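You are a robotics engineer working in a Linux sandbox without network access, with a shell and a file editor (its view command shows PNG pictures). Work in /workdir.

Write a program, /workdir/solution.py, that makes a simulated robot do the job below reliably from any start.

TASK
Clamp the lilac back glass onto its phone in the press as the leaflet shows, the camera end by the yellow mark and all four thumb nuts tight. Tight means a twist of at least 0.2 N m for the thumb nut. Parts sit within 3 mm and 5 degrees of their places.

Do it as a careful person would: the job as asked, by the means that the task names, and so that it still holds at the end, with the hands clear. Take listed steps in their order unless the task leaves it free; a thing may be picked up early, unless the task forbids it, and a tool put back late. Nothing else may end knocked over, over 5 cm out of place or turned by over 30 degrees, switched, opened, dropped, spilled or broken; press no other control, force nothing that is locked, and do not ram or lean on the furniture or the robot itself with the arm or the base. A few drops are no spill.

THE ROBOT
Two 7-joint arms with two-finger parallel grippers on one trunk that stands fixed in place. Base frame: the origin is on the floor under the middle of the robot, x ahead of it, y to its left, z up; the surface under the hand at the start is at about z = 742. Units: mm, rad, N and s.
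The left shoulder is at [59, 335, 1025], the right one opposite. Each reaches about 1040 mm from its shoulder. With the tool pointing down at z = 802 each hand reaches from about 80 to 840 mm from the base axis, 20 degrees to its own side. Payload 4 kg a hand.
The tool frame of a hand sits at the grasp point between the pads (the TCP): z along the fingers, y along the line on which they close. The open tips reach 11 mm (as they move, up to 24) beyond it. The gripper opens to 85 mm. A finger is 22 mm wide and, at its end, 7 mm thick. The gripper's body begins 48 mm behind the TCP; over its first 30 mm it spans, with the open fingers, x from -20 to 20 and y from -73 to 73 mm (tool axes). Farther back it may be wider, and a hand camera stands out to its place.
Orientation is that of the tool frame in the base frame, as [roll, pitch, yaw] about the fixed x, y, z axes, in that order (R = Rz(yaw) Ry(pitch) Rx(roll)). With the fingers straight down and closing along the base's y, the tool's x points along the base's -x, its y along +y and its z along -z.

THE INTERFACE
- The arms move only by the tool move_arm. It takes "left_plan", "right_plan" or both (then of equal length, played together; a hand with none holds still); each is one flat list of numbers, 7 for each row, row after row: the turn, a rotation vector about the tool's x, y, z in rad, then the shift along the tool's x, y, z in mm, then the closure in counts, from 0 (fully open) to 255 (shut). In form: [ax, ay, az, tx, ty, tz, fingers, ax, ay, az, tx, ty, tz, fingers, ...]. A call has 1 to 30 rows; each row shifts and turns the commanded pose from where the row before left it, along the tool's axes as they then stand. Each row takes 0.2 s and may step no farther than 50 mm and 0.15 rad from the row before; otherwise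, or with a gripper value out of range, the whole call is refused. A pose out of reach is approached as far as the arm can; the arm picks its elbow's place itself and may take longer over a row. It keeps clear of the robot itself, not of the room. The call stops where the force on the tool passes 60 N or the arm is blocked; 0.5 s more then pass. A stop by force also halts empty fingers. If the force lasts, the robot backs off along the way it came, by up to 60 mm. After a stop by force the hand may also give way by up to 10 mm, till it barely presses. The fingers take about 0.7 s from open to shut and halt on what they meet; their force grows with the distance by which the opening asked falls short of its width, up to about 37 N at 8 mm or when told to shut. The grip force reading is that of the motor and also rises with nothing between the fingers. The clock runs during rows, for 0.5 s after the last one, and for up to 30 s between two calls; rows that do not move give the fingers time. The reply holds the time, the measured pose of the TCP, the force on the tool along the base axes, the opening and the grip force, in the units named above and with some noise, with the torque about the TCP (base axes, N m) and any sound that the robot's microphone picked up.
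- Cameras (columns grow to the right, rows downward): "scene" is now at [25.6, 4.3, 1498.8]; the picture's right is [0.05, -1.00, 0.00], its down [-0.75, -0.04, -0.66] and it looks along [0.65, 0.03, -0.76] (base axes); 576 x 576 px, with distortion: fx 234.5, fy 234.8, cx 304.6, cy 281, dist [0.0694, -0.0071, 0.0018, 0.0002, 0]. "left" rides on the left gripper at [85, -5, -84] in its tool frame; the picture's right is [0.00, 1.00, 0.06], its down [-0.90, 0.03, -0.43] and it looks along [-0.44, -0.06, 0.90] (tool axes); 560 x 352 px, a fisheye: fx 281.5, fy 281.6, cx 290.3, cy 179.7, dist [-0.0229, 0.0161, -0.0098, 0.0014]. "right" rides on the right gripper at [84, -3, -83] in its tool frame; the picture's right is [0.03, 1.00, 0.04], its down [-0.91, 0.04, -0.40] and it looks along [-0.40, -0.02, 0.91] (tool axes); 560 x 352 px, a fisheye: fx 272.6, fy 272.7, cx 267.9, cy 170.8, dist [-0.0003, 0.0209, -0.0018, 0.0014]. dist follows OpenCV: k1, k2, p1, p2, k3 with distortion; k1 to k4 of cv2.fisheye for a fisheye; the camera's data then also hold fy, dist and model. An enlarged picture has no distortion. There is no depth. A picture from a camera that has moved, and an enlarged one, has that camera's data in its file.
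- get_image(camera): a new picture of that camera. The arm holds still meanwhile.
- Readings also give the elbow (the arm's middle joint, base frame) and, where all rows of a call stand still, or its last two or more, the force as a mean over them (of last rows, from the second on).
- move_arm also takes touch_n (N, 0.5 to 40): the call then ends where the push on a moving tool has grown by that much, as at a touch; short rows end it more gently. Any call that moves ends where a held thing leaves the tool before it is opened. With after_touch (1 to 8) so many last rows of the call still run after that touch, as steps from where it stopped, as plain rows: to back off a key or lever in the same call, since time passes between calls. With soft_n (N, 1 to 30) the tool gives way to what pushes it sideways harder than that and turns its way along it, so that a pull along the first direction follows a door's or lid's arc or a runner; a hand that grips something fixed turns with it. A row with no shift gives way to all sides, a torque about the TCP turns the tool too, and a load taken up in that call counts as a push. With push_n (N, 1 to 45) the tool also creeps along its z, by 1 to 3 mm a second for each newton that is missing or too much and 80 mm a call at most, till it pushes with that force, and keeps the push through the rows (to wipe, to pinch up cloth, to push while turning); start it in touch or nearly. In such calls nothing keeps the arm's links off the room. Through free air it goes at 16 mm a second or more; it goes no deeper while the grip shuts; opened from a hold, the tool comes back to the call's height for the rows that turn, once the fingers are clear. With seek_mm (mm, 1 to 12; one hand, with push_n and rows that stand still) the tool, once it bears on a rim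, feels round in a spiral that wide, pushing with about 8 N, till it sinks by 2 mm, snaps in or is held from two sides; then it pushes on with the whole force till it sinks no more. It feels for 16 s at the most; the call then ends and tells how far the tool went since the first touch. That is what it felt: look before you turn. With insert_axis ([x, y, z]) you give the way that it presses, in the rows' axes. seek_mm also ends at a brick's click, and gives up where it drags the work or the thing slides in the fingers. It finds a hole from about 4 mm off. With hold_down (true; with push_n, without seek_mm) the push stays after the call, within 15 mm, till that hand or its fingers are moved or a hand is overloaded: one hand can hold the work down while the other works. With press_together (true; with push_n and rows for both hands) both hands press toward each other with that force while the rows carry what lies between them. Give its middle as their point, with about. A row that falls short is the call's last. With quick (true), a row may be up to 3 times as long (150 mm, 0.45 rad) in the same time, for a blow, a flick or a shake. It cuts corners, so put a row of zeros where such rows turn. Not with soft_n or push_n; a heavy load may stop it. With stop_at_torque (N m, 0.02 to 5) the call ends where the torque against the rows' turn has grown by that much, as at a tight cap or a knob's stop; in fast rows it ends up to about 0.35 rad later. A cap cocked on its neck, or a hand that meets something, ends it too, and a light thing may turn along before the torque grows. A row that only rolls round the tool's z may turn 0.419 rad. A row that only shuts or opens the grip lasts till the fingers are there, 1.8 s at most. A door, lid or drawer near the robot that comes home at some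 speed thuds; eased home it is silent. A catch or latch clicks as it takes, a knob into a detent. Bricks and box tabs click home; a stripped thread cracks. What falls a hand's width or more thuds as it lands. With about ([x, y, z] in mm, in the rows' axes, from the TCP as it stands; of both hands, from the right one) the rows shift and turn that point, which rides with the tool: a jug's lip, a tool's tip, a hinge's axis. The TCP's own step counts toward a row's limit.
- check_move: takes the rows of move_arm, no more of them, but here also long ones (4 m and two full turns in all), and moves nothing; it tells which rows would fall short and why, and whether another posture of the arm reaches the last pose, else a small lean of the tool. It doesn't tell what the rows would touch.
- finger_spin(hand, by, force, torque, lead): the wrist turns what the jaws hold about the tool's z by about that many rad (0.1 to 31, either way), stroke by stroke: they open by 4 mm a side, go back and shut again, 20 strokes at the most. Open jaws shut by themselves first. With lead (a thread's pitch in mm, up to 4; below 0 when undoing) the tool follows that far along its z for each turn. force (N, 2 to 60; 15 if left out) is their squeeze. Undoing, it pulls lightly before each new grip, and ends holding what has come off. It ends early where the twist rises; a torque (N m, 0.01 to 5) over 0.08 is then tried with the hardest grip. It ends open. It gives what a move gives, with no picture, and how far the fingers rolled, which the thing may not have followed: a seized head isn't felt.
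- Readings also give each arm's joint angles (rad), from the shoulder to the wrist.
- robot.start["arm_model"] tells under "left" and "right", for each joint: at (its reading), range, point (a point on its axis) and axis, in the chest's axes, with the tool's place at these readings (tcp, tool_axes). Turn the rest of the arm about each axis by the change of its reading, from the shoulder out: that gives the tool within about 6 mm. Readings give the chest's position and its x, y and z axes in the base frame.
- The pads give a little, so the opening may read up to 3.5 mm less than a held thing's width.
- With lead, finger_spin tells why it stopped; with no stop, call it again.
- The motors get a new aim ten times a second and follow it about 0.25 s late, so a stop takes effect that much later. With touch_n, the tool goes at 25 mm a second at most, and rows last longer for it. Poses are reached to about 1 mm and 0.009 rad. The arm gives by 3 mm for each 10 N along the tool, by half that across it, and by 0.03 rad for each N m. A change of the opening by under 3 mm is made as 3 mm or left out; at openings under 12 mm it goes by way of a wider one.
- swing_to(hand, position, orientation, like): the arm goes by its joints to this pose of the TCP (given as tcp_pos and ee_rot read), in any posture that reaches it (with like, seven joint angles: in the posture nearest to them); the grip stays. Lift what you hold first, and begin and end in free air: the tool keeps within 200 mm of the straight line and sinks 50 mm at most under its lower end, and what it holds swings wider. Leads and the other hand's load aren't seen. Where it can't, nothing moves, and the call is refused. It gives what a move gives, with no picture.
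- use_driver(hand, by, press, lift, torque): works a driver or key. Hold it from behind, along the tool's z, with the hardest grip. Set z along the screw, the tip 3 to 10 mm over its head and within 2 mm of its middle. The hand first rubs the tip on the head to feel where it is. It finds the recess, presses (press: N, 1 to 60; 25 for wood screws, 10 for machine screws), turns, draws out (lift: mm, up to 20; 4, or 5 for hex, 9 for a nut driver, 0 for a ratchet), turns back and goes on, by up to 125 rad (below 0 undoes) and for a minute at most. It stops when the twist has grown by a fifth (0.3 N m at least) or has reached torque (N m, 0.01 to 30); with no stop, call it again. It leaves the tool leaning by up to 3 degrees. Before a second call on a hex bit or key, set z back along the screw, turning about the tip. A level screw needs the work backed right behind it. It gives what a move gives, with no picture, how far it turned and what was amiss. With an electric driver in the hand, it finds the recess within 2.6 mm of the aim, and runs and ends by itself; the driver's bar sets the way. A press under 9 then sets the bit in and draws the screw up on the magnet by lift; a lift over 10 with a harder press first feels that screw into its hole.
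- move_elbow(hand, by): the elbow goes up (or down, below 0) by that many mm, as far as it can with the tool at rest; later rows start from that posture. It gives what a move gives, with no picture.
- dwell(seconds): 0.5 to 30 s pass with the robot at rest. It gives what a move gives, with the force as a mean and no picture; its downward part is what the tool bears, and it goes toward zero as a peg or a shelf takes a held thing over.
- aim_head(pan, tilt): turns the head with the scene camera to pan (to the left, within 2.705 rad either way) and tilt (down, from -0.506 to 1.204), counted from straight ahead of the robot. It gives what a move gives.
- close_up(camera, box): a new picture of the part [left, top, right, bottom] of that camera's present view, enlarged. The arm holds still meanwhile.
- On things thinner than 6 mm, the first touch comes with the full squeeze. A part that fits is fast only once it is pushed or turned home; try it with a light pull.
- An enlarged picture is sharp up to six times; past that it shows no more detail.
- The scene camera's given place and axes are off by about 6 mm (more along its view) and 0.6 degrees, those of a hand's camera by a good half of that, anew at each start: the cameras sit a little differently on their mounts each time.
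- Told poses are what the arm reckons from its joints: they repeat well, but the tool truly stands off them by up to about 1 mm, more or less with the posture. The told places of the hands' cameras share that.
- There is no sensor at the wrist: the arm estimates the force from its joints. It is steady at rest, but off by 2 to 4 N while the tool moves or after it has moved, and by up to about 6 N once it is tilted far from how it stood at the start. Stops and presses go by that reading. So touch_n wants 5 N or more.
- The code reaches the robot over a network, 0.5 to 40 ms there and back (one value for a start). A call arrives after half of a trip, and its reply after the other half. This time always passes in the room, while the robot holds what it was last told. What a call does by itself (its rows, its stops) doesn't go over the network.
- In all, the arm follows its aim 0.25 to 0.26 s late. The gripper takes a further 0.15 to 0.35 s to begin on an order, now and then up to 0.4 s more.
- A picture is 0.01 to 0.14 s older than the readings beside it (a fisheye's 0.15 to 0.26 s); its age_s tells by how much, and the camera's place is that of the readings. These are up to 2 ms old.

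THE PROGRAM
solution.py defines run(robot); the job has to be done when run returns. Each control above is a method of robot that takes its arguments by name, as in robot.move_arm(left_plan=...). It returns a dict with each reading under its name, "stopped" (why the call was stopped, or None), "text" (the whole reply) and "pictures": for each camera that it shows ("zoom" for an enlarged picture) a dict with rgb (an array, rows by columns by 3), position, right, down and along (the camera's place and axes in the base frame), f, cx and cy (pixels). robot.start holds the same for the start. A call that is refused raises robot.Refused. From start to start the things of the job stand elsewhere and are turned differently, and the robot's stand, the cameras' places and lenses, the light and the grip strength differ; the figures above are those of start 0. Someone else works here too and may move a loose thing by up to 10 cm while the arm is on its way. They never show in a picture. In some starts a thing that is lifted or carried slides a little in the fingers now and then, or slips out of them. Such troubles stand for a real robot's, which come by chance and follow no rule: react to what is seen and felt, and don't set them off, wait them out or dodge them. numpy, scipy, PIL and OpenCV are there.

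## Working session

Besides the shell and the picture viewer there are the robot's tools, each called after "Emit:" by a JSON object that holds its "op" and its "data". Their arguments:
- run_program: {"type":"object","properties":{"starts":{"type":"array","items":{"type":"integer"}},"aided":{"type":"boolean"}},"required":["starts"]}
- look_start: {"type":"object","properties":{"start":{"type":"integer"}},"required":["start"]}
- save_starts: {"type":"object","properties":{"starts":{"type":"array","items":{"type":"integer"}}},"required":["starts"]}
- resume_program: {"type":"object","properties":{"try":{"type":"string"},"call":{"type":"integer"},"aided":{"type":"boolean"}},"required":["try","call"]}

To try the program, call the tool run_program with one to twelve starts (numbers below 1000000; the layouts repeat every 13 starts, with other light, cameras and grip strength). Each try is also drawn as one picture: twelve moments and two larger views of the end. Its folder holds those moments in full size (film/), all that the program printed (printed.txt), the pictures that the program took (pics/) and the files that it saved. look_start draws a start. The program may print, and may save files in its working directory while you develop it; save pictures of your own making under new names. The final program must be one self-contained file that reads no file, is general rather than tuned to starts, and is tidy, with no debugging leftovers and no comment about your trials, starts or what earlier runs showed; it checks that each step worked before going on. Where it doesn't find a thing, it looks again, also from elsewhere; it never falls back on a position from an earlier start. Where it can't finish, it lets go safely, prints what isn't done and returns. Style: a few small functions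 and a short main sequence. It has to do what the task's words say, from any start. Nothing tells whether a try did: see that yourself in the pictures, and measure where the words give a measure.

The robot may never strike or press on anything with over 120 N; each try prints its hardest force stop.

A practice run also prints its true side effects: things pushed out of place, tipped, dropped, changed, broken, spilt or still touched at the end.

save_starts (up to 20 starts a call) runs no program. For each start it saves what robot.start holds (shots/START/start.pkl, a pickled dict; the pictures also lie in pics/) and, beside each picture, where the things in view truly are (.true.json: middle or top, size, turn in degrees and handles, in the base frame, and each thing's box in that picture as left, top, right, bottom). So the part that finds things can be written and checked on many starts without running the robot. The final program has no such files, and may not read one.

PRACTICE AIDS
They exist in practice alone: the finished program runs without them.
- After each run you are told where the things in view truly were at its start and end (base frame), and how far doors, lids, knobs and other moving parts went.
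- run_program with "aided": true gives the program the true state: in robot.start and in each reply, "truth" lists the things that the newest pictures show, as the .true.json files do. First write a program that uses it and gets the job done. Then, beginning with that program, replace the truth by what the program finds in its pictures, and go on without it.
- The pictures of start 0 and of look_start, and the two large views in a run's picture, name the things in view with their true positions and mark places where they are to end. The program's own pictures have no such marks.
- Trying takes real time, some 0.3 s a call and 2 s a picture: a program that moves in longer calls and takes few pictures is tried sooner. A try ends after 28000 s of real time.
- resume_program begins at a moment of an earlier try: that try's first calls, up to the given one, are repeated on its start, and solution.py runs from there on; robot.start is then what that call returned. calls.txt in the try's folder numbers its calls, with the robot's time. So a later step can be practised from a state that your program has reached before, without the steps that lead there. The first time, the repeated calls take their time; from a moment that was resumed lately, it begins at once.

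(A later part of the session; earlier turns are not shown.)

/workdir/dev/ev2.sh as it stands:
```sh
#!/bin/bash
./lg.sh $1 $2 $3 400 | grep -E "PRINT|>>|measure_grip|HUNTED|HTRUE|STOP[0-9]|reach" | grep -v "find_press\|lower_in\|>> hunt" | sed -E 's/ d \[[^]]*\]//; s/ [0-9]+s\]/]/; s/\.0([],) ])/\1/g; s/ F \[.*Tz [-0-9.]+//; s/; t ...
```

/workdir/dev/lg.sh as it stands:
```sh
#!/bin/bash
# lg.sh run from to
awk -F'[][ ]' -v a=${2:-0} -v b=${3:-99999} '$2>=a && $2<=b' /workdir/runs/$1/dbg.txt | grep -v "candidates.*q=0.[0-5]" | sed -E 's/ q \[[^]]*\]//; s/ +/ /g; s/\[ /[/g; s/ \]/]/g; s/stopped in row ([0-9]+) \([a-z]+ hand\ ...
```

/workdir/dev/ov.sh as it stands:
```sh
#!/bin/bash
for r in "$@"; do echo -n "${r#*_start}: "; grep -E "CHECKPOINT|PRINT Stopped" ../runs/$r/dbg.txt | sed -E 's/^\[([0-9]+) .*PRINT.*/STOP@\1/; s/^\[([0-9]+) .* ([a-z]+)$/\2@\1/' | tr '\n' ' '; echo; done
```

Emit:
{"op": "run_program", "data": {"starts": [1,2,3,4,5,6,7,8,9,10,11,12], "aided": true}}

```text
start 1: the program ran to its end; ended at 771 s after 383 calls; force stops 0; side effects: none; picture: runs/035_start1/film.png
truly, at the start (base frame, mm): press base middle [665.0, 80.0, 776.0], turned -92.0 degrees; plain silicone pad middle [848.0, 143.0, 748.0], turned -81.0 degrees; freshly glued phone middle [674.0, 319.0, 764.0], turned -87.0 degrees; lilac back glass middle [765.0, 327.0, 760.0], turned 98.0 degrees; windowed silicone pad middle [868.0, 323.0, 762.0], turned 90.0 degrees; pressure plate middle [849.0, -85.0, 768.0], turned -83.0 degrees; end stop middle [673.0, -172.0, 754.0], turned 95.0 degrees; end stop middle [766.0, 214.0, 754.0], turned -82.0 degrees; nylon spacer middle [731.0, -84.0, 751.0], turned -83.0 degrees; nylon spacer middle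 [666.0, -127.0, 751.0], turned -98.0 degrees; nylon spacer middle [741.0, -143.0, 751.0], turned -123.0 degrees; nylon spacer middle [859.0, -204.0, 751.0], turned -95.0 degrees; thumb nut middle [631.0, -134.0, 753.0], turned -112.0 degrees; thumb nut middle [743.0, -191.0, 753.0], turned -115.0 degrees; thumb nut middle [621.0, 213.0, 753.0], turned -99.0 degrees; thumb nut middle [667.0, -46.0, 753.0], turned -84.0 degrees
truly, at the end (base frame, mm): press base middle [472.0, 71.0, 774.0], turned -93.0 degrees; plain silicone pad middle [473.0, 71.0, 762.0], turned -93.0 degrees; freshly glued phone middle [472.0, 71.0, 769.0], turned -93.0 degrees; lilac back glass middle [473.0, 72.0, 773.0], turned -93.0 degrees; windowed silicone pad middle [472.0, 71.0, 776.0], turned -93.0 degrees; pressure plate middle [472.0, 72.0, 800.0], turned -93.0 degrees; end stop middle [476.0, 143.0, 768.0], turned 87.0 degrees; end stop middle [469.0, -1.0, 768.0], turned -93.0 degrees; nylon spacer middle [731.0, -84.0, 751.0], turned -83.0 degrees; nylon spacer middle [666.0, -127.0, 751.0], turned -98.0 degrees; nylon spacer middle [741.0, -143.0, 751.0], turned -123.0 degrees; nylon spacer middle [859.0, -204.0, 751.0], turned -95.0 degrees; thumb nut middle [631.0, -134.0, 753.0], turned -112.0 degrees; thumb nut middle [743.0, -191.0, 753.0], turned -115.0 degrees; thumb nut middle [621.0, 213.0, 753.0], turned -99.0 degrees; thumb nut middle [667.0, -46.0, 753.0], turned -84.0 degrees
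Done: the back glass is clamped on its phone, and all four nuts are ti
real 1561

start 2: the program ran to its end; ended at 789 s after 366 calls; force stops 0; side effects: none; picture: runs/035_start2/film.png
truly, at the start (base frame, mm): press base middle [704.0, 83.0, 781.0], turned -107.0 degrees; plain silicone pad middle [827.0, 133.0, 753.0], turned -104.0 degrees; freshly glued phone middle [659.0, 350.0, 770.0], turned -84.0 degrees; lilac back glass middle [753.0, 355.0, 765.0], turned 105.0 degrees; windowed silicone pad middle [846.0, 369.0, 767.0], turned 106.0 degrees; pressure plate middle [873.0, -56.0, 773.0], turned -88.0 degrees; end stop middle [657.0, 252.0, 759.0], turned -64.0 degrees; end stop middle [776.0, -183.0, 759.0], turned 114.0 degrees; nylon spacer middle [623.0, -146.0, 756.0], turned -97.0 degrees; nylon spacer middle [696.0, -225.0, 756.0], turned -93.0 degrees; nylon spacer middle [728.0, -160.0, 756.0], turned -88.0 degrees; nylon spacer middle [743.0, -64.0, 756.0], turned -85.0 degrees; thumb nut middle [751.0, 205.0, 758.0], turned -84.0 degrees; thumb nut middle [670.0, -105.0, 758.0], turned -91.0 degrees; thumb nut middle [644.0, -208.0, 758.0], turned -89.0 degrees; thumb nut middle [729.0, -119.0, 758.0], turned -120.0 degrees
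truly, at the end (base frame, mm): press base middle [472.0, 70.0, 779.0], turned -83.0 degrees; plain silicone pad middle [472.0, 70.0, 767.0], turned 97.0 degrees; freshly glued phone middle [471.0, 70.0, 775.0], turned -83.0 degrees; lilac back glass middle [424.0, 270.0, 749.0], turned 179.0 degrees; windowed silicone pad middle [846.0, 369.0, 767.0], turned 106.0 degrees; pressure plate middle [873.0, -56.0, 773.0], turned -88.0 degrees; end stop middle [463.0, 141.0, 773.0], turned -83.0 degrees; end stop middle [481.0, -2.0, 773.0], turned 97.0 degrees; nylon spacer middle [623.0, -146.0, 756.0], turned -97.0 degrees; nylon spacer middle [696.0, -225.0, 756.0], turned -93.0 degrees; nylon spacer middle [728.0, -160.0, 756.0], turned -88.0 degrees; nylon spacer middle [743.0, -64.0, 756.0], turned -85.0 degrees; thumb nut middle [728.0, 216.0, 758.0], turned -97.0 degrees; thumb nut middle [670.0, -105.0, 758.0], turned -91.0 degrees; thumb nut middle [644.0, -208.0, 758.0], turned -89.0 degrees; thumb nut middle [729.0, -119.0, 758.0], turned -120.0 degrees
setting up the press: the press didn't follow the hands
fitting the back glass: the left arm falls short
fitting the back glass: the left arm falls short
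fitting the back glass: the left arm falls short
fitting the back glass: the left arm falls short
fitting the back glass: the left arm falls short
fitting the back glass: the left arm falls short
fitting the back glass: the left arm falls short
Stopped, as fitting the back glass failed again and again. Not done: f
real 1730

start 3: the program ran to its end; ended at 1362 s after 463 calls; force stops 0; side effects: none; picture: runs/035_start3/film.png
truly, at the start (base frame, mm): press base middle [693.0, 81.0, 775.0], turned -100.0 degrees; plain silicone pad middle [822.0, 157.0, 748.0], turned -86.0 degrees; freshly glued phone middle [625.0, 315.0, 764.0], turned 87.0 degrees; lilac back glass middle [735.0, 323.0, 760.0], turned -95.0 degrees; windowed silicone pad middle [834.0, 313.0, 762.0], turned 97.0 degrees; pressure plate middle [833.0, -113.0, 767.0], turned -90.0 degrees; end stop middle [636.0, -158.0, 753.0], turned 105.0 degrees; end stop middle [673.0, -86.0, 753.0], turned -59.0 degrees; nylon spacer middle [643.0, -64.0, 750.0], turned -90.0 degrees; nylon spacer middle [720.0, -72.0, 750.0], turned -101.0 degrees; nylon spacer middle [752.0, 216.0, 750.0], turned -73.0 degrees; nylon spacer middle [626.0, -126.0, 750.0], turned -78.0 degrees; thumb nut middle [729.0, -226.0, 752.0], turned -82.0 degrees; thumb nut middle [625.0, 193.0, 752.0], turned -68.0 degrees; thumb nut middle [743.0, -135.0, 752.0], turned -114.0 degrees; thumb nut middle [700.0, -176.0, 752.0], turned -86.0 degrees
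truly, at the end (base frame, mm): press base middle [471.0, 70.0, 773.0], turned -99.0 degrees; plain silicone pad middle [471.0, 71.0, 762.0], turned -99.0 degrees; freshly glued phone middle [471.0, 69.0, 769.0], turned -99.0 degrees; lilac back glass middle [470.0, 69.0, 772.0], turned -99.0 degrees; windowed silicone pad middle [470.0, 70.0, 775.0], turned -99.0 degrees; pressure plate middle [471.0, 70.0, 800.0], turned -99.0 degrees; end stop middle [481.0, 142.0, 767.0], turned 81.0 degrees; end stop middle [460.0, -1.0, 767.0], turned -99.0 degrees; nylon spacer middle [643.0, -64.0, 750.0], turned -90.0 degrees; nylon spacer middle [720.0, -71.0, 750.0], turned -101.0 degrees; nylon spacer middle [752.0, 216.0, 750.0], turned -73.0 degrees; nylon spacer middle [626.0, -126.0, 750.0], turned -78.0 degrees; thumb nut middle [729.0, -226.0, 752.0], turned -82.0 degrees; thumb nut middle [625.0, 193.0, 752.0], turned -68.0 degrees; thumb nut middle [743.0, -135.0, 752.0], turned -114.0 degrees; thumb nut middle [700.0, -176.0, 752.0], turned -86.0 degrees
Done: the back glass is clamped on its phone, and all four nuts are ti
real 2828

start 4: the program ran to its end; ended at 10888 s after 2197 calls; force stops 0; side effects: none; picture: runs/035_start4/film.png
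truly, at the start (base frame, mm): press base middle [691.0, 30.0, 778.0], turned -97.0 degrees; plain silicone pad middle [835.0, 75.0, 750.0], turned -108.0 degrees; freshly glued phone middle [692.0, 280.0, 767.0], turned -78.0 degrees; lilac back glass middle [786.0, 283.0, 762.0], turned -96.0 degrees; windowed silicone pad middle [885.0, 286.0, 764.0], turned -82.0 degrees; pressure plate middle [845.0, -146.0, 770.0], turned -84.0 degrees; end stop middle [653.0, 158.0, 756.0], turned -87.0 degrees; end stop middle [763.0, 151.0, 756.0], turned -109.0 degrees; nylon spacer middle [634.0, -184.0, 753.0], turned -85.0 degrees; nylon spacer middle [666.0, -115.0, 753.0], turned -126.0 degrees; nylon spacer middle [622.0, -93.0, 753.0], turned -82.0 degrees; nylon spacer middle [776.0, -267.0, 753.0], turned -74.0 degrees; thumb nut middle [663.0, -152.0, 755.0], turned -104.0 degrees; thumb nut middle [736.0, -145.0, 755.0], turned -106.0 degrees; thumb nut middle [724.0, -196.0, 755.0], turned -78.0 degrees; thumb nut middle [690.0, -229.0, 755.0], turned -104.0 degrees
truly, at the end (base frame, mm): press base middle [474.0, 36.0, 776.0], turned -97.0 degrees; plain silicone pad middle [474.0, 37.0, 764.0], turned 83.0 degrees; freshly glued phone middle [474.0, 37.0, 772.0], turned -97.0 degrees; lilac back glass middle [534.0, 163.0, 777.0], turned -91.0 degrees; windowed silicone pad middle [885.0, 286.0, 764.0], turned -82.0 degrees; pressure plate middle [845.0, -146.0, 770.0], turned -84.0 degrees; end stop middle [483.0, 108.0, 770.0], turned -97.0 degrees; end stop middle [465.0, -35.0, 770.0], turned -97.0 degrees; nylon spacer middle [634.0, -184.0, 753.0], turned -85.0 degrees; nylon spacer middle [666.0, -115.0, 753.0], turned -126.0 degrees; nylon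 spacer middle [622.0, -93.0, 753.0], turned -82.0 degrees; nylon spacer middle [776.0, -267.0, 753.0], turned -74.0 degrees; thumb nut middle [663.0, -152.0, 755.0], turned -104.0 degrees; thumb nut middle [736.0, -145.0, 755.0], turned -106.0 degrees; thumb nut middle [724.0, -196.0, 755.0], turned -78.0 degrees; thumb nut middle [690.0, -229.0, 755.0], turned -104.0 degrees
fitting the end stop: it isn't between the fingers
fitting the back glass: it can't be taken as it lies
fitting the back glass: it can't be taken as it lies
fitting the back glass: it can't be taken as it lies
fitting the back glass: it can't be taken as it lies
fitting the back glass: it can't be taken as it lies
fitting the back glass: it can't be taken as it lies
fitting the back glass: it can't be taken as it lies
Stopped, as fitting the back glass failed again and again. Not done: f
real 16987

start 5: the program ran to its end; ended at 1182 s after 542 calls; force stops 0; side effects: none; picture: runs/035_start5/film.png
truly, at the start (base frame, mm): press base middle [691.0, -12.0, 763.0], turned -92.0 degrees; plain silicone pad middle [819.0, 33.0, 735.0], turned -116.0 degrees; freshly glued phone middle [653.0, 261.0, 751.0], turned 96.0 degrees; lilac back glass middle [776.0, 245.0, 747.0], turned 74.0 degrees; windowed silicone pad middle [873.0, 222.0, 749.0], turned -100.0 degrees; pressure plate middle [813.0, -216.0, 754.0], turned -85.0 degrees; end stop middle [649.0, 114.0, 740.0], turned -75.0 degrees; end stop middle [640.0, -200.0, 740.0], turned -101.0 degrees; nylon spacer middle [688.0, -175.0, 737.0], turned -56.0 degrees; nylon spacer middle [633.0, -133.0, 737.0], turned -87.0 degrees; nylon spacer middle [593.0, -171.0, 737.0], turned -84.0 degrees; nylon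 spacer middle [722.0, -346.0, 737.0], turned -93.0 degrees; thumb nut middle [707.0, -222.0, 739.0], turned -116.0 degrees; thumb nut middle [705.0, 121.0, 739.0], turned -122.0 degrees; thumb nut middle [587.0, -286.0, 739.0], turned -97.0 degrees; thumb nut middle [637.0, -305.0, 739.0], turned -105.0 degrees
truly, at the end (base frame, mm): press base middle [472.0, -11.0, 761.0], turned -92.0 degrees; plain silicone pad middle [472.0, -11.0, 749.0], turned 88.0 degrees; freshly glued phone middle [473.0, -10.0, 756.0], turned -92.0 degrees; lilac back glass middle [472.0, -11.0, 759.0], turned -92.0 degrees; windowed silicone pad middle [472.0, -2.0, 764.0], turned -92.0 degrees; pressure plate middle [473.0, -11.0, 788.0], turned -92.0 degrees; end stop middle [475.0, 61.0, 754.0], turned -92.0 degrees; end stop middle [469.0, -83.0, 754.0], turned -92.0 degrees; nylon spacer middle [688.0, -175.0, 737.0], turned -56.0 degrees; nylon spacer middle [633.0, -133.0, 737.0], turned -87.0 degrees; nylon spacer middle [593.0, -171.0, 737.0], turned -84.0 degrees; nylon spacer middle [722.0, -346.0, 737.0], turned -93.0 degrees; thumb nut middle [707.0, -222.0, 739.0], turned -116.0 degrees; thumb nut middle [678.0, 159.0, 739.0], turned -129.0 degrees; thumb nut middle [587.0, -286.0, 739.0], turned -97.0 degrees; thumb nut middle [637.0, -305.0, 739.0], turned -105.0 degrees
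fitting the back glass: it can't be taken as it lies
Done: the back glass is clamped on its phone, and all four nuts are ti
real 2225

start 6: the program ran to its end; ended at 1070 s after 503 calls; force stops 1, the hardest at 60 N; side effects: none; picture: runs/035_start6/film.png
truly, at the start (base frame, mm): press base middle [691.0, 90.0, 778.0], turned -90.0 degrees; plain silicone pad middle [865.0, 142.0, 750.0], turned -93.0 degrees; freshly glued phone middle [617.0, 359.0, 766.0], turned 82.0 degrees; lilac back glass middle [730.0, 340.0, 762.0], turned -99.0 degrees; windowed silicone pad middle [830.0, 331.0, 764.0], turned 74.0 degrees; pressure plate middle [845.0, -46.0, 769.0], turned -83.0 degrees; end stop middle [664.0, -66.0, 755.0], turned -90.0 degrees; end stop middle [754.0, 212.0, 755.0], turned -88.0 degrees; nylon spacer middle [618.0, -119.0, 752.0], turned -100.0 degrees; nylon spacer middle [666.0, 229.0, 752.0], turned -60.0 degrees; nylon spacer middle [713.0, -113.0, 752.0], turned -82.0 degrees; nylon spacer middle [672.0, -193.0, 752.0], turned -101.0 degrees; thumb nut middle [736.0, -190.0, 754.0], turned -115.0 degrees; thumb nut middle [750.0, -119.0, 754.0], turned -120.0 degrees; thumb nut middle [631.0, -176.0, 754.0], turned -106.0 degrees; thumb nut middle [731.0, -54.0, 754.0], turned -85.0 degrees
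truly, at the end (base frame, mm): press base middle [473.0, 5.0, 776.0], turned -120.0 degrees; plain silicone pad middle [474.0, 4.0, 764.0], turned -120.0 degrees; freshly glued phone middle [474.0, 5.0, 771.0], turned -120.0 degrees; lilac back glass middle [473.0, 4.0, 774.0], turned -121.0 degrees; windowed silicone pad middle [473.0, 5.0, 777.0], turned -121.0 degrees; pressure plate middle [473.0, 5.0, 802.0], turned -120.0 degrees; end stop middle [437.0, -58.0, 769.0], turned -120.0 degrees; end stop middle [510.0, 67.0, 769.0], turned -120.0 degrees; nylon spacer middle [618.0, -119.0, 752.0], turned -100.0 degrees; nylon spacer middle [622.0, 242.0, 752.0], turned -52.0 degrees; nylon spacer middle [713.0, -113.0, 752.0], turned -82.0 degrees; nylon spacer middle [672.0, -193.0, 752.0], turned -101.0 degrees; thumb nut middle [736.0, -190.0, 754.0], turned -115.0 degrees; thumb nut middle [750.0, -119.0, 754.0], turned -120.0 degrees; thumb nut middle [632.0, -177.0, 754.0], turned -110.0 degrees; thumb nut middle [731.0, -54.0, 754.0], turned -85.0 degrees
fitting the back glass: the left arm falls short
Done: the back glass is clamped on its phone, and all four nuts are ti
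real 2051

start 7: the program ran to its end; ended at 881 s after 418 calls; force stops 0; side effects: none; picture: runs/035_start7/film.png
truly, at the start (base frame, mm): press base middle [709.0, 35.0, 773.0], turned -96.0 degrees; plain silicone pad middle [858.0, 58.0, 745.0], turned -123.0 degrees; freshly glued phone middle [659.0, 252.0, 762.0], turned 142.0 degrees; lilac back glass middle [785.0, 263.0, 757.0], turned 100.0 degrees; windowed silicone pad middle [883.0, 271.0, 759.0], turned -95.0 degrees; pressure plate middle [830.0, -178.0, 765.0], turned -86.0 degrees; end stop middle [687.0, 160.0, 751.0], turned -98.0 degrees; end stop middle [757.0, 159.0, 751.0], turned -98.0 degrees; nylon spacer middle [616.0, -194.0, 748.0], turned -98.0 degrees; nylon spacer middle [752.0, -164.0, 748.0], turned -50.0 degrees; nylon spacer middle [731.0, -216.0, 748.0], turned -117.0 degrees; nylon spacer middle [613.0, -250.0, 748.0], turned -118.0 degrees; thumb nut middle [646.0, -145.0, 750.0], turned -70.0 degrees; thumb nut middle [672.0, -204.0, 750.0], turned -99.0 degrees; thumb nut middle [712.0, -101.0, 750.0], turned -96.0 degrees; thumb nut middle [751.0, -287.0, 750.0], turned -74.0 degrees
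truly, at the end (base frame, mm): press base middle [473.0, 37.0, 771.0], turned -95.0 degrees; plain silicone pad middle [474.0, 36.0, 759.0], turned 85.0 degrees; freshly glued phone middle [474.0, 37.0, 767.0], turned -96.0 degrees; lilac back glass middle [473.0, 38.0, 770.0], turned -95.0 degrees; windowed silicone pad middle [474.0, 38.0, 773.0], turned -95.0 degrees; pressure plate middle [474.0, 38.0, 797.0], turned -95.0 degrees; end stop middle [480.0, 109.0, 765.0], turned -95.0 degrees; end stop middle [467.0, -35.0, 765.0], turned -95.0 degrees; nylon spacer middle [616.0, -194.0, 748.0], turned -98.0 degrees; nylon spacer middle [752.0, -164.0, 748.0], turned -50.0 degrees; nylon spacer middle [731.0, -216.0, 748.0], turned -117.0 degrees; nylon spacer middle [613.0, -250.0, 748.0], turned -118.0 degrees; thumb nut middle [646.0, -145.0, 750.0], turned -70.0 degrees; thumb nut middle [672.0, -204.0, 750.0], turned -99.0 degrees; thumb nut middle [712.0, -101.0, 750.0], turned -96.0 degrees; thumb nut middle [751.0, -287.0, 750.0], turned -74.0 degrees
fitting the back glass: it isn't between the fingers
fitting the back glass: it isn't between the fingers
Done: the back glass is clamped on its phone, and all four nuts are ti
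real 2048

start 8: the program ran to its end; ended at 1017 s after 445 calls; force stops 0; side effects: none; picture: runs/035_start8/film.png
truly, at the start (base frame, mm): press base middle [677.0, -2.0, 764.0], turned -81.0 degrees; plain silicone pad middle [827.0, 29.0, 737.0], turned -83.0 degrees; freshly glued phone middle [672.0, 302.0, 753.0], turned 73.0 degrees; lilac back glass middle [777.0, 260.0, 749.0], turned -97.0 degrees; windowed silicone pad middle [867.0, 230.0, 751.0], turned -95.0 degrees; pressure plate middle [837.0, -205.0, 756.0], turned -103.0 degrees; end stop middle [646.0, -201.0, 742.0], turned -72.0 degrees; end stop middle [708.0, 145.0, 742.0], turned -91.0 degrees; nylon spacer middle [721.0, -161.0, 739.0], turned -103.0 degrees; nylon spacer middle [598.0, -168.0, 739.0], turned -115.0 degrees; nylon spacer middle [732.0, -271.0, 739.0], turned -97.0 degrees; nylon spacer middle [728.0, -211.0, 739.0], turned -61.0 degrees; thumb nut middle [654.0, -280.0, 741.0], turned -78.0 degrees; thumb nut middle [664.0, -152.0, 741.0], turned -77.0 degrees; thumb nut middle [652.0, 177.0, 741.0], turned -101.0 degrees; thumb nut middle [702.0, -240.0, 741.0], turned -94.0 degrees
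truly, at the end (base frame, mm): press base middle [473.0, -8.0, 762.0], turned -82.0 degrees; plain silicone pad middle [473.0, -8.0, 751.0], turned -83.0 degrees; freshly glued phone middle [473.0, -8.0, 758.0], turned -82.0 degrees; lilac back glass middle [472.0, -3.0, 763.0], turned -83.0 degrees; windowed silicone pad middle [473.0, -8.0, 766.0], turned -82.0 degrees; pressure plate middle [472.0, -8.0, 790.0], turned -82.0 degrees; end stop middle [483.0, -79.0, 756.0], turned -83.0 degrees; end stop middle [464.0, 63.0, 756.0], turned -83.0 degrees; nylon spacer middle [721.0, -161.0, 739.0], turned -103.0 degrees; nylon spacer middle [598.0, -168.0, 739.0], turned -115.0 degrees; nylon spacer middle [732.0, -271.0, 739.0], turned -97.0 degrees; nylon spacer middle [728.0, -211.0, 739.0], turned -61.0 degrees; thumb nut middle [654.0, -280.0, 741.0], turned -78.0 degrees; thumb nut middle [664.0, -152.0, 741.0], turned -77.0 degrees; thumb nut middle [652.0, 177.0, 741.0], turned -101.0 degrees; thumb nut middle [702.0, -240.0, 741.0], turned -94.0 degrees
fitting the back glass: it isn't between the fingers
fitting the back glass: it isn't between the fingers
Done: the back glass is clamped on its phone, and all four nuts are ti
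real 2153

start 9: the program ran to its end; ended at 854 s after 375 calls; force stops 0; side effects: none; picture: runs/035_start9/film.png
truly, at the start (base frame, mm): press base middle [691.0, 37.0, 766.0], turned -102.0 degrees; plain silicone pad middle [877.0, 74.0, 738.0], turned -82.0 degrees; freshly glued phone middle [649.0, 265.0, 754.0], turned -85.0 degrees; lilac back glass middle [764.0, 282.0, 750.0], turned 101.0 degrees; windowed silicone pad middle [859.0, 297.0, 752.0], turned 105.0 degrees; pressure plate middle [839.0, -141.0, 757.0], turned -102.0 degrees; end stop middle [649.0, 165.0, 743.0], turned -79.0 degrees; end stop middle [749.0, 176.0, 743.0], turned -82.0 degrees; nylon spacer middle [698.0, -217.0, 740.0], turned -102.0 degrees; nylon spacer middle [747.0, -198.0, 740.0], turned -104.0 degrees; nylon spacer middle [769.0, -273.0, 740.0], turned -80.0 degrees; nylon spacer middle [663.0, -242.0, 740.0], turned -71.0 degrees; thumb nut middle [618.0, -174.0, 742.0], turned -96.0 degrees; thumb nut middle [643.0, -119.0, 742.0], turned -102.0 degrees; thumb nut middle [668.0, -188.0, 742.0], turned -87.0 degrees; thumb nut middle [737.0, -136.0, 742.0], turned -101.0 degrees
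truly, at the end (base frame, mm): press base middle [472.0, 44.0, 764.0], turned -103.0 degrees; plain silicone pad middle [473.0, 44.0, 752.0], turned -103.0 degrees; freshly glued phone middle [473.0, 44.0, 759.0], turned -103.0 degrees; lilac back glass middle [429.0, 246.0, 734.0], turned 176.0 degrees; windowed silicone pad middle [859.0, 298.0, 752.0], turned 103.0 degrees; pressure plate middle [839.0, -141.0, 757.0], turned -102.0 degrees; end stop middle [488.0, 114.0, 757.0], turned -102.0 degrees; end stop middle [456.0, -26.0, 757.0], turned -103.0 degrees; nylon spacer middle [698.0, -217.0, 740.0], turned -102.0 degrees; nylon spacer middle [747.0, -198.0, 740.0], turned -104.0 degrees; nylon spacer middle [769.0, -273.0, 740.0], turned -80.0 degrees; nylon spacer middle [663.0, -242.0, 740.0], turned -71.0 degrees; thumb nut middle [618.0, -174.0, 742.0], turned -96.0 degrees; thumb nut middle [643.0, -119.0, 742.0], turned -102.0 degrees; thumb nut middle [668.0, -188.0, 742.0], turned -87.0 degrees; thumb nut middle [737.0, -136.0, 742.0], turned -101.0 degrees
fitting the end stop: it isn't between the fingers
fitting the back glass: the left arm falls short
fitting the back glass: the left arm falls short
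fitting the back glass: the left arm falls short
fitting the back glass: the left arm falls short
fitting the back glass: the left arm falls short
fitting the back glass: the left arm falls short
fitting the back glass: the left arm falls short
Stopped, as fitting the back glass failed again and again. Not done: f
real 2135

start 10: the program ran to its end; ended at 858 s after 393 calls; force stops 0; side effects: none; picture: runs/035_start10/film.png
truly, at the start (base frame, mm): press base middle [701.0, 47.0, 772.0], turned -90.0 degrees; plain silicone pad middle [853.0, 98.0, 745.0], turned -99.0 degrees; freshly glued phone middle [629.0, 289.0, 761.0], turned 129.0 degrees; lilac back glass middle [740.0, 293.0, 757.0], turned -76.0 degrees; windowed silicone pad middle [837.0, 317.0, 759.0], turned 106.0 degrees; pressure plate middle [853.0, -139.0, 764.0], turned -85.0 degrees; end stop middle [648.0, 184.0, 750.0], turned -104.0 degrees; end stop middle [789.0, 162.0, 750.0], turned -92.0 degrees; nylon spacer middle [701.0, -106.0, 747.0], turned -134.0 degrees; nylon spacer middle [753.0, -119.0, 747.0], turned -104.0 degrees; nylon spacer middle [750.0, -179.0, 747.0], turned -46.0 degrees; nylon spacer middle [760.0, -210.0, 747.0], turned -127.0 degrees; thumb nut middle [628.0, -68.0, 749.0], turned -68.0 degrees; thumb nut middle [658.0, -137.0, 749.0], turned -76.0 degrees; thumb nut middle [628.0, -222.0, 749.0], turned -114.0 degrees; thumb nut middle [688.0, -200.0, 749.0], turned -117.0 degrees
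truly, at the end (base frame, mm): press base middle [472.0, 48.0, 770.0], turned -90.0 degrees; plain silicone pad middle [472.0, 48.0, 759.0], turned -90.0 degrees; freshly glued phone middle [472.0, 48.0, 766.0], turned -90.0 degrees; lilac back glass middle [472.0, 49.0, 769.0], turned -90.0 degrees; windowed silicone pad middle [472.0, 48.0, 772.0], turned -90.0 degrees; pressure plate middle [472.0, 48.0, 797.0], turned -90.0 degrees; end stop middle [472.0, 121.0, 764.0], turned -90.0 degrees; end stop middle [472.0, -24.0, 764.0], turned -90.0 degrees; nylon spacer middle [701.0, -106.0, 747.0], turned -134.0 degrees; nylon spacer middle [753.0, -119.0, 747.0], turned -104.0 degrees; nylon spacer middle [750.0, -179.0, 747.0], turned -46.0 degrees; nylon spacer middle [760.0, -210.0, 747.0], turned -127.0 degrees; thumb nut middle [628.0, -68.0, 749.0], turned -68.0 degrees; thumb nut middle [658.0, -137.0, 749.0], turned -76.0 degrees; thumb nut middle [628.0, -222.0, 749.0], turned -114.0 degrees; thumb nut middle [688.0, -200.0, 749.0], turned -117.0 degrees
fitting the back glass: it isn't between the fingers
Done: the back glass is clamped on its phone, and all four nuts are ti
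real 2002

start 11: the program ran to its end; ended at 908 s after 373 calls; force stops 0; side effects: none; picture: runs/035_start11/film.png
truly, at the start (base frame, mm): press base middle [707.0, 48.0, 781.0], turned -101.0 degrees; plain silicone pad middle [855.0, 100.0, 753.0], turned -120.0 degrees; freshly glued phone middle [648.0, 300.0, 770.0], turned 90.0 degrees; lilac back glass middle [763.0, 296.0, 765.0], turned -93.0 degrees; windowed silicone pad middle [865.0, 291.0, 767.0], turned 95.0 degrees; pressure plate middle [845.0, -108.0, 773.0], turned -112.0 degrees; end stop middle [664.0, 211.0, 759.0], turned -93.0 degrees; end stop middle [771.0, 192.0, 759.0], turned -84.0 degrees; nylon spacer middle [752.0, -107.0, 756.0], turned -68.0 degrees; nylon spacer middle [688.0, -250.0, 756.0], turned -77.0 degrees; nylon spacer middle [723.0, -154.0, 756.0], turned -86.0 degrees; nylon spacer middle [647.0, -133.0, 756.0], turned -62.0 degrees; thumb nut middle [655.0, -170.0, 758.0], turned -96.0 degrees; thumb nut middle [711.0, -83.0, 758.0], turned -113.0 degrees; thumb nut middle [620.0, -219.0, 758.0], turned -73.0 degrees; thumb nut middle [631.0, -62.0, 758.0], turned -59.0 degrees
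truly, at the end (base frame, mm): press base middle [473.0, 53.0, 779.0], turned -101.0 degrees; plain silicone pad middle [473.0, 54.0, 767.0], turned 79.0 degrees; freshly glued phone middle [473.0, 53.0, 775.0], turned -101.0 degrees; lilac back glass middle [782.0, 175.0, 751.0], turned -69.0 degrees; windowed silicone pad middle [865.0, 292.0, 767.0], turned 94.0 degrees; pressure plate middle [845.0, -108.0, 773.0], turned -112.0 degrees; end stop middle [459.0, -17.0, 773.0], turned -102.0 degrees; end stop middle [486.0, 124.0, 773.0], turned -101.0 degrees; nylon spacer middle [752.0, -107.0, 756.0], turned -68.0 degrees; nylon spacer middle [688.0, -250.0, 756.0], turned -77.0 degrees; nylon spacer middle [723.0, -154.0, 756.0], turned -86.0 degrees; nylon spacer middle [647.0, -133.0, 756.0], turned -62.0 degrees; thumb nut middle [655.0, -170.0, 758.0], turned -96.0 degrees; thumb nut middle [711.0, -83.0, 758.0], turned -113.0 degrees; thumb nut middle [620.0, -219.0, 758.0], turned -73.0 degrees; thumb nut middle [649.0, -87.0, 758.0], turned -59.0 degrees
fitting the plain pad: it isn't between the fingers
fitting the back glass: the left arm falls short
fitting the back glass: the left arm falls short
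fitting the back glass: the left arm falls short
fitting the back glass: the left arm falls short
fitting the back glass: the left arm falls short
fitting the back glass: the left arm falls short
fitting the back glass: the left arm falls short
Stopped, as fitting the back glass failed again and again. Not done: f
real 1879

start 12: the program ran to its end; ended at 913 s after 440 calls; force stops 0; side effects: none; picture: runs/035_start12/film.png
truly, at the start (base frame, mm): press base middle [692.0, -21.0, 768.0], turned -118.0 degrees; plain silicone pad middle [831.0, -39.0, 741.0], turned -106.0 degrees; freshly glued phone middle [669.0, 223.0, 757.0], turned 72.0 degrees; lilac back glass middle [767.0, 211.0, 753.0], turned 82.0 degrees; windowed silicone pad middle [870.0, 198.0, 755.0], turned 73.0 degrees; pressure plate middle [826.0, -243.0, 760.0], turned -90.0 degrees; end stop middle [668.0, -198.0, 746.0], turned 106.0 degrees; end stop middle [711.0, -289.0, 746.0], turned -66.0 degrees; nylon spacer middle [748.0, -185.0, 743.0], turned -84.0 degrees; nylon spacer middle [697.0, -257.0, 743.0], turned -102.0 degrees; nylon spacer middle [667.0, 117.0, 743.0], turned -99.0 degrees; nylon spacer middle [596.0, -265.0, 743.0], turned -112.0 degrees; thumb nut middle [615.0, -143.0, 745.0], turned -69.0 degrees; thumb nut middle [645.0, -312.0, 745.0], turned -75.0 degrees; thumb nut middle [749.0, 120.0, 745.0], turned -96.0 degrees; thumb nut middle [629.0, -239.0, 745.0], turned -99.0 degrees
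truly, at the end (base frame, mm): press base middle [479.0, -7.0, 766.0], turned -114.0 degrees; plain silicone pad middle [479.0, -7.0, 755.0], turned -114.0 degrees; freshly glued phone middle [480.0, -6.0, 762.0], turned -114.0 degrees; lilac back glass middle [479.0, -8.0, 765.0], turned -114.0 degrees; windowed silicone pad middle [478.0, -8.0, 769.0], turned -114.0 degrees; pressure plate middle [480.0, -8.0, 793.0], turned -114.0 degrees; end stop middle [509.0, 58.0, 760.0], turned 66.0 degrees; end stop middle [449.0, -73.0, 760.0], turned -114.0 degrees; nylon spacer middle [748.0, -185.0, 743.0], turned -84.0 degrees; nylon spacer middle [697.0, -257.0, 743.0], turned -102.0 degrees; nylon spacer middle [667.0, 117.0, 743.0], turned -99.0 degrees; nylon spacer middle [596.0, -265.0, 743.0], turned -112.0 degrees; thumb nut middle [615.0, -143.0, 745.0], turned -69.0 degrees; thumb nut middle [645.0, -312.0, 745.0], turned -75.0 degrees; thumb nut middle [749.0, 120.0, 745.0], turned -96.0 degrees; thumb nut middle [629.0, -239.0, 745.0], turned -99.0 degrees
Done: the back glass is clamped on its phone, and all four nuts are ti
real 1670
```

```bash
cd /workdir/dev && ./ov.sh 035_start{1,2,3,4,5,6,7,8,9,10,11,12} | sed 's/press@[0-9]* parts@[0-9]* stop@[0-9]* //'; for s in 5 8; do grep "seen_in_place" ../runs/035_start$s/dbg.txt | tail -6 | sed -E 's/ +/ /g; s/\.0//g' | cut -c1-170; echo; done
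```

```text
1: stop@109 pad@186 phone@229 glass@280 pad@334 plate@381 
2: stop@144 pad@200 phone@246 STOP@363 
3: stop@109 pad@267 phone@314 glass@360 pad@419 plate@460 
4: stop@137 pad@193 phone@236 STOP@2194 
5: stop@113 pad@175 phone@222 glass@459 pad@496 plate@540 
6: stop@116 pad@190 phone@238 glass@401 pad@454 plate@500 
7: stop@116 pad@171 phone@210 glass@314 pad@378 plate@416 
8: stop@111 pad@175 phone@255 glass@332 pad@401 plate@443 
9: stop@152 pad@209 phone@254 STOP@372 
10: stop@110 pad@181 phone@228 glass@300 pad@349 plate@391 
11: stop@111 pad@185 phone@232 STOP@371 
12: stop@109 pad@162 phone@205 glass@320 pad@382 plate@437 
[251 544s] fit#53 seen_in_place back glass [474.2 -12.1 759.2 -0.1 1.9 87.7] q=0.75 d [-0.6 -1.3 0.6 -0.1 1.9 -0. ] true [659, 63] 732 0 0
[407 932s] fit#76 seen_in_place back glass [472.9 -10.9 755.9 0.9 0.3 86.9] q=0.84 d [ 0. -0.1 -2.7 0.9 0.3 -0.9] true [512, 116] 730 -36 0
[459 1048s] fit#87 seen_in_place back glass [472.4 -10.7 759. -0.1 0.1 88. ] q=0.98 d [ 0.3 -0.4 0.3 -0.1 0.1 0.2] true [472, -11] 759 -92 0
[496 1114s] fit#94 seen_in_place windowed pad [470.9 -10.7 760.2 -0.1 -1.4 87.7] q=0.63 d [ 0.3 1.7 0.5 -0.1 -1.4 -0.1] true [472, -2] 760 -92 1
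[516 1142s] fit#97 seen_in_place pressure plate [472.4 -10.5 765.3 0.9 -0.2 88.5] q=0.21 d [ 0.3 0. 0.6 0.9 -0.2 0.7] true [811, -217] 732 -85 0
[540 1178s] fit#104 seen_in_place pressure plate [473. -10. 764.7 0.1 -1.2 87.8] q=0.89 d [ 0.8 -1. -0. 0.1 -1.2 -0.1] true [473, -11] 764 -92 1

[311 732s] fit#70 seen_in_place back glass [475.3 -7.7 765. -0.9 0. 98.5] q=0.66 d [ 0.6 -1.3 3.9 -0.9 0. 0.6] true [473, -2] 761 -83 2
[332 810s] fit#75 seen_in_place back glass [471.8 -9. 758.4 -0.4 -1.2 97.8] q=0.67 d [-1. 2. -2.6 -0.4 -1.2 -0.1] true [474, -4] 761 -83 2
[363 870s] fit#80 seen_in_place windowed pad [473.8 -9.3 758.3 -2.1 0.5 98.8] q=0.63 d [-1.6 0. -3.8 -2.1 0.5 0.9] true [563, 15] 732 -84 2
[401 949s] fit#89 seen_in_place windowed pad [473.8 -8.1 763.7 -0. -1.8 98. ] q=0.97 d [ 0. -0.4 1.6 -0. -1.8 0.1] true [474, -8] 762 -82 2
[418 975s] fit#92 seen_in_place pressure plate [473.6 -7.2 767.4 -1.1 -0.5 98.5] q=0.21 d [ 0.5 -0.1 0.3 -1.1 -0.5 0.5] true [829, -205] 734 -103 0
[443 1013s] fit#99 seen_in_place pressure plate [472.4 -7. 767.7 -0. -1.8 97.8] q=0.83 d [ 1.1 0.9 0.6 -0. -1.8 -0.1] true [472, -8] 765 -82 2
```

```bash
cd /workdir/dev && grep -h "seen_in_place back glass" ../runs/0{2[5-9],3}*/dbg.txt | grep -o "q=[0-9.]*" | sort | uniq -c | tail -22 | awk '{printf "%s:%s ",$2,$1}'; echo; ./ev2.sh 035_start2 246 300 200 | head -14;  ./lg.sh 035_start2 296 306 330 | grep -v "fit#" | grep reach | head -2; echo; ./ev2.sh 035_start11 232 300 330 | head -9
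```

```text
q=0.69:2 q=0.70:1 q=0.71:6 q=0.72:1 q=0.73:1 q=0.74:10 q=0.75:6 q=0.76:7 q=0.77:5 q=0.78:4 q=0.79:3 q=0.80:5 q=0.81:2 q=0.82:1 q=0.83:1 q=0.84:2 q=0.85:2 q=0.86:2 q=0.97:5 q=0.98:8 q=0.99:3 q=1.00:4 
[246] >> attempt fitting the back glass back glass
[246] >> confirm back glass [752.4 354.4 765.8 0. 0. -75.2]
[257] PRINT fitting the back glass: it slipped out of the fingers
[268] >> drag_to_edge back glass [636.3 154.6 751.6 0. 0. -174.2]
[268] >> confirm back glass [636.3 154.6 751.6 0. 0. -174.2]
[273] l [637. 154.2 762.6] [179.9 0.2 -84.5] w 85.1 0.3 t6 STOP7 touch
[279] >> drag_to_edge back glass [421.2 285.1 749.7 0. 0. -13.5]
[279] >> confirm back glass [421.2 285.1 749.7 0. 0. -13.5]
[285] l [422.4 285.3 760.9] [-179.9 0. -103.6] w 85.1 0 t6 STOP7 touch
[290] >> drag_to_edge back glass [424. 269.8 749.5 0. 0. -1.]
[291] l [261.7 269.4 813.7] [-179.8 0.4 0.1] w 85.1 0 left hand out of reach,approached as far as the arm can: row 9 (row 9: joint 4 at its end (1 is at the shoulder); short by 37 mm and 0 rad)
[291] PRINT fitting the back glass: the left arm falls short
[300] >> drag_to_edge back glass [423.7 269.4 749.1 0. 0. -1.]
[301 660s] l [262. 269.3 813.8] [180. 0.3 -0.1] w 85.1 0.0 F [1.6,-1.2,0.2] Tz 0.09 left hand out of reach,approached as far as the arm can: row 7 (row 7: joint 4 at its end (1 is at the shoulder); short by 37.0 mm and 0.0 rad)

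[232] >> attempt fitting the back glass back glass
[232] >> confirm back glass [763.8 295.4 766.1 0. 0. 86.7]
[243] PRINT fitting the back glass: it slipped out of the fingers
[253] >> drag_to_edge back glass [686. 178.4 751.6 0. 0. 83.7]
[253] >> confirm back glass [686. 178.4 751.6 0. 0. 83.7]
[259] l [684.8 178.2 762.9] [179.9 0.3 -6.3] w 85.3 0.5 t6 STOP7 touch
[261] l [503.8 228.6 759.9] [-179.6 0.2 -70.5] w 85.3 0.3 {'push_n': 9} STOP3 the held thing left the tool
[271] >> drag_to_edge back glass [712.2 174.8 751.7 0. 0. 94.5]
[271] >> confirm back glass [712.2 174.8 751.7 0. 0. 94.5]
```

```bash
cd /workdir/dev && f(){ ./ev2.sh 035_start$1 $2 $3 ${4:-130} | grep -v ">> confirm\|t6 STOP\|>> attempt" | sed 's/fitting the //; s/back glass/G/g; s/the held thing //; s/hand out of reach,approached as far as the arm can//'; }; f 11 271 310 260 | head -6; echo; f 4 236 360 | head -22; echo; f 5 222 459 | head -34
```

```text
[271] >> drag_to_edge G [712.2 174.8 751.7 0. 0. 94.5]
[278] l [520.3 224.3 758.3] [179.7 -0.1 -57.7] w 86.4 0.7 {'push_n': 9} STOP3 left the tool
[280] l [668. 160.5 760.4] [-179.8 0. -12.] w 86 0.1 {'push_n': 9} STOP4 left the tool
[282] l [556.1 206.6 758.] [179.8 0.1 -47.7] w 86.4 0.8 {'push_n': 9} STOP3 left the tool
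[284] l [650.2 158.8 759.4] [179.7 -0.1 -16.8] w 86.7 0.3 {'push_n': 9} STOP3 left the tool
[294] >> drag_to_edge G [747.4 173.1 751.5 0. 0. 104.6]

[236] >> slide G [786.1 282.8 763.2 0. 0. 84.1]
[259] PRINT G: it slipped out of the fingers
[272] HUNTED 49s G [533.8 162.7 777.9 -0.3 30. 89.5]
[272] HTRUE ([534,163],746,-91,30)
[306] HUNTED 46s G [533.4 163.3 776.1 -0.2 30. 89.4]
[306] HTRUE ([534,163],746,-91,30)
[333] HUNTED 46s G [533.4 163.3 776.3 -0.2 30. 89.4]
[333] HTRUE ([534,163],746,-91,30)

[222] >> slide G [776.3 244.7 747.6 0. 0. -106.]
[245] PRINT G: it slipped out of the fingers
[257] >> drag_to_edge G [658.8 62.9 733.3 0. 0. -179.8]
[274] >> drag_to_edge G [631.6 129.3 733.3 0. 0. 173.7]
[285] >> drag_to_edge G [418.8 170.9 730.7 0. 0. 18.2]
[295] >> drag_to_edge G [425.9 186.7 730.6 0. 0. 1.2]
[300] l [334.7 187.7 733.7] [179.9 0.2 -0.6] w 85.3 0 t7 STOP21 touch
[323] >> set_down
[327] r [598.1 0.5 751.5] [-180. 0. 87.7] w 58.1 28.4 t8 STOP6 touch
[329] >> drag_to_edge G [600. 40. 731.7 0. 0. 87.7]
[341] >> drag_to_edge G [505.3 134.1 730.7 0. 0. 131.2]
[351] >> drag_to_edge G [429.6 189.1 730.4 0. 0. 4.7]
[355] l [334.7 189.4 732.9] [-179.9 0.2 -0.5] w 85.3 0 t7 STOP21 touch
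[380] >> set_down
[383] r [598.9 1.1 751.2] [-179.9 0.1 87.9] w 58.1 28 t8 STOP7 touch
[385] >> drag_to_edge G [600. 40. 731.7 0. 0. 87.7]
[399] PRINT G: it can't be taken as it lies
[411] >> drag_to_edge G [511.9 116.5 730.7 0. 0. 143.8]
[421] >> drag_to_edge G [428.6 187.7 730.3 0. 0. 1.2]
[426] l [333.9 187.4 733.2] [-180. -0.1 0.] w 85.3 0.1 t7 STOP21 touch
[449] fit#83 measure_grip G [471.4 -33.7 799.1 0. -0.5 87.7] q=1.00 true [471,-34] 798 -92 0
[452] fit#85 measure_grip G [471.6 -13.5 766.9 -0.2 2.2 87.9] q=1.00 true [472,-14] 764 -92 2
[456] fit#86 measure_grip G [472.3 -10.8 761.5 -0.2 -0.2 88.] q=1.00 true [472,-11] 761 -92 0
[459] >> slide windowed pad [872.9 221.7 747.2 0. 0. 79.7]
```

```bash
cd /workdir/dev && f(){ ./ev2.sh 035_start$1 $2 $3 ${4:-130} | grep -v "t6 STOP\|>> attempt" | sed 's/fitting the //; s/back glass/G/g; s/the held thing //; s/hand out of reach,approached as far as the arm can//'; }; ./lg.sh 035_start5 302 323 140 | grep -v "candidates [^b]" | grep -v " w 85" | sed 's/ F \[.*//' | head -16; ./lg.sh 035_start5 430 447 140 | grep ">> conf\| w 58" | sed 's/ F \[.*//' | head -3; echo 6; f 6 238 401 | grep -v ">> confirm\|measure"| head -16; echo 7; f 7 210 314 | grep -v measure | head -14; echo 8; f 8 255 332 | head -14; echo 10; f 10 228 300 | grep -v measure | head -9
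```

```text
[304 694s] fit#63 candidates back glass [425.7 186.5 730.5 0. 0. 1.2] q=1.00 d [-0.1 -0.2 0.2 0. 0. 1.2] true [426.0,186.0] 730.0 -179.0 0
[305 696s] l [442. 186.9 826.] [-179.8 0. -88.8] w 18.1 0.1
[306 698s] l [441.8 187.5 770.3] [-179.8 0. -88.8] w 18.1 0.0
[307 700s] l [442.2 186.6 755.9] [-179.8 0. -88.8] w 18.1 0.1
[308 702s] l [377. 187.1 755.6] [-179.3 -0.2 -90.] w 18.1 1.2
[309 703s] l [373.4 187.7 781.6] [-179.8 -0.2 -90.] w 17.3 0.0
[310 706s] l [398. 172. 1025.] [180. 0.7 -26.4] w 17.3 0.1
[311 707s] l [398.1 171.9 1028.8] [-179.8 0.3 -26.4] w 17.3 0.1
[312 708s] l [398. 173.2 1030.] [-179.8 0.3 -26.4] w 17.3 0.1
[314 710s] fit#64 candidates back glass [366.1 187.1 730.8 0. 0. 0.1] q=1.00 d [-1.5 0.4 -1.5 0. 0. 0.1] true [366.0,187.0] 730.0 -180.0 0
[314 710s] fit#64 candidates back glass [366.1 187.1 730.9 0. 0. 0.1] q=1.00 d [-4.1 2.7 -15.4 0. 0. 2.] true [366.0,187.0] 730.0 -180.0 0
[314 710s] >> confirm back glass [366.1 187.1 730.8 0. 0. 0.1]
[316 727s] r [324.8 187.7 817.7] [-179.7 -0.2 0.2] w 84.8 0.1
[317 728s] r [326. 186.5 815.5] [-179.8 -0.2 0.2] w 84.8 0.2
[318 728s] fit#65 candidates back glass [365.9 187.3 730. 0. 0. 0.3] q=1.00 d [-0.2 0.2 0.3 0. 0. 0.3] true [366.0,187.0] 730.0 -180.0 0
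[318 728s] fit#65 candidates back glass [391.3 187.5 729.8 0. 0. -179.8] q=0.61 d [-0.3 -0.4 0.1 0. 0. 2.8] true [366.0,187.0] 730.0 -180.0 
[438 1008s] >> confirm back glass [361.2 186.5 730.8 0. 0. -0.2]
[446 1030s] r [333.1 186.2 745.4] [-179.7 -0.1 -0.2] w 58.1 28.0
[447 1031s] r [332.7 185.9 772.1] [-179.7 -0.1 -0.2] w 58.1 28.7
6
[249] PRINT G: it slipped out of the fingers
[258] >> drag_to_edge G [619.4 85.7 748.1 0. 0. 87.3]
[265] l [518. 248.2 756.4] [-180. 0.1 -63.3] w 85.1 0 {'push_n': 9} STOP2 left the tool
[266] l [593.5 126.7 765.5] [-177.9 0.8 -13.6] w 85.1 0 {'push_n': 9} stops so far: 1,the hardest at 60 N STOP24 the force on the 
[275] >> drag_to_edge G [629.2 102.5 748.3 0. 0. 104.9]
[280] l [627.6 104.5 759.7] [180. 0.2 15.1] w 85.1 0.3 t6 stops so far: 1,the hardest at 60 N STOP7 touch
[282] l [503. 253. 756.6] [179.9 0. -57.7] w 85.1 0.5 {'push_n': 9} stops so far: 1,the hardest at 60 N STOP2 left 
[292] >> drag_to_edge G [621.3 124.9 748.5 0. 0. 104.8]
[297] l [620.6 126.7 759.6] [-179.9 0.1 14.9] w 85.1 0.1 t6 stops so far: 1,the hardest at 60 N STOP7 touch
[304] >> drag_to_edge G [398.2 254.7 746.2 0. 0. 44.6]
[309] l [398.6 255.5 757.5] [-180. -0.1 -45.2] w 85.1 0.3 t6 stops so far: 1,the hardest at 60 N STOP7 touch
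[315] >> drag_to_edge G [422.9 270.2 746.1 0. 0. 2.3]
[316] l [259.8 269.8 829.5] [-179.7 0.2 -0.1] w 85.1 0.1 left : row 8 (row 8: jo
[316] PRINT G: the left arm falls short
[323] >> haul
[352] >> drag_to_edge G [422.5 271.6 745.5 0. 0. 2.4]
7
[210] >> slide G [784.8 265.5 757.8 0. 0. -80.4]
[210] >> confirm G [784.8 265.5 757.8 0. 0. -80.4]
[222] >> confirm G [749. 262.2 758.3 0. 0. -80.]
[236] PRINT G: it slipped out of the fingers
[247] HUNTED 54s G [473.6 54.3 772.4 -0.2 -1.7 83.6]
[247] HTRUE ([473,54],769,-97,2)
[247] >> confirm G [473.6 54.3 772.4 -0.2 -1.7 83.6]
[255] PRINT G: it isn't between the fingers
[268] HUNTED 54s G [481. 55.5 773. -0.7 -1.6 84.2]
[268] HTRUE ([480,55],769,-96,2)
[268] >> confirm G [481. 55.5 773. -0.7 -1.6 84.2]
[276] PRINT G: it isn't between the fingers
[288] HUNTED 51s G [486.8 56.6 772.9 -1.9 -1.8 84.7]
[288] HTRUE ([486,56],769,-96,2)
8
[255] >> slide G [776.9 259.7 750.8 0. 0. 83.2]
[255] >> confirm G [776.9 259.7 750.8 0. 0. 83.2]
[269] >> confirm G [754. 269.2 751.3 0. 0. 83.]
[279] fit#62 measure_grip G [470.3 13.4 800.7 -1.6 0.3 98.] q=0.98 true [471,14] 799 -82 2
[282] PRINT G: it slipped out of the fingers
[296] HUNTED 52s G [471.9 -1.3 763.3 -0.4 -1.7 98.5]
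[296] HTRUE ([471,-2],761,-82,2)
[296] >> confirm G [471.9 -1.3 763.3 -0.4 -1.7 98.5]
[304] PRINT G: it isn't between the fingers
[316] HUNTED 49s G [474.1 -2. 763.3 -0.2 -1.7 97.5]
[316] HTRUE ([473,-2],761,-83,2)
[316] >> confirm G [474.1 -2. 763.3 -0.2 -1.7 97.5]
[324] PRINT G: it isn't between the fingers
[332] >> slide windowed pad [867.5 229.4 750.6 0. 0. 85.3]
10
[228] >> confirm G [741.8 293.9 758.9 0. 0. 103.8]
[239] PRINT G: it slipped out of the fingers
[252] HUNTED 54s G [698.4 238. 757.3 -0.2 -11.7 100.]
[252] HTRUE ([697,237],742,-80,12)
[252] >> confirm G [698.4 238. 757.3 -0.2 -11.7 100.]
[261] >> confirm G [699.3 240.6 763.7 0. 0. 101.8]
[268] PRINT G: it isn't between the fingers
[281] HUNTED 52s G [701.7 237.6 756.7 -0.1 -11.8 99.9]
[281] HTRUE ([701,236],742,-80,12)
```

```bash
cd /workdir/dev && ./lg.sh 035_start4 270 280 140 | grep -v "candidates [^b]" | sed 's/ F \[.*//; s/ d \[.*//' | uniq -w 24 | head -8
```

```text
[270 609s] >> hunt back glass
[271 620s] l [468.2 72.2 957.7] [179.7 0.1 -31.] w 84.8 0.0
[272 620s] fit#60 candidates back glass [533.8 162.7 777.9 -0.3 30. 89.5] q=0.97
[272 620s] HUNTED 49s back glass [533.8 162.7 777.9 -0.3 30. 89.5]
[272 620s] HTRUE ([534.0,163.0],746.0,-91.0,30)
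[272 620s] >> confirm back glass [533.8 162.7 777.9 -0.3 30. 89.5]
[273 653s] l [533.3 205.9 851.7] [-179.7 -30.2 -90.5] w 84.8 0.0
[274 653s] fit#61 candidates back glass [533.8 156.6 781.2 -0.1 29.8 89.5] q=0.61
```

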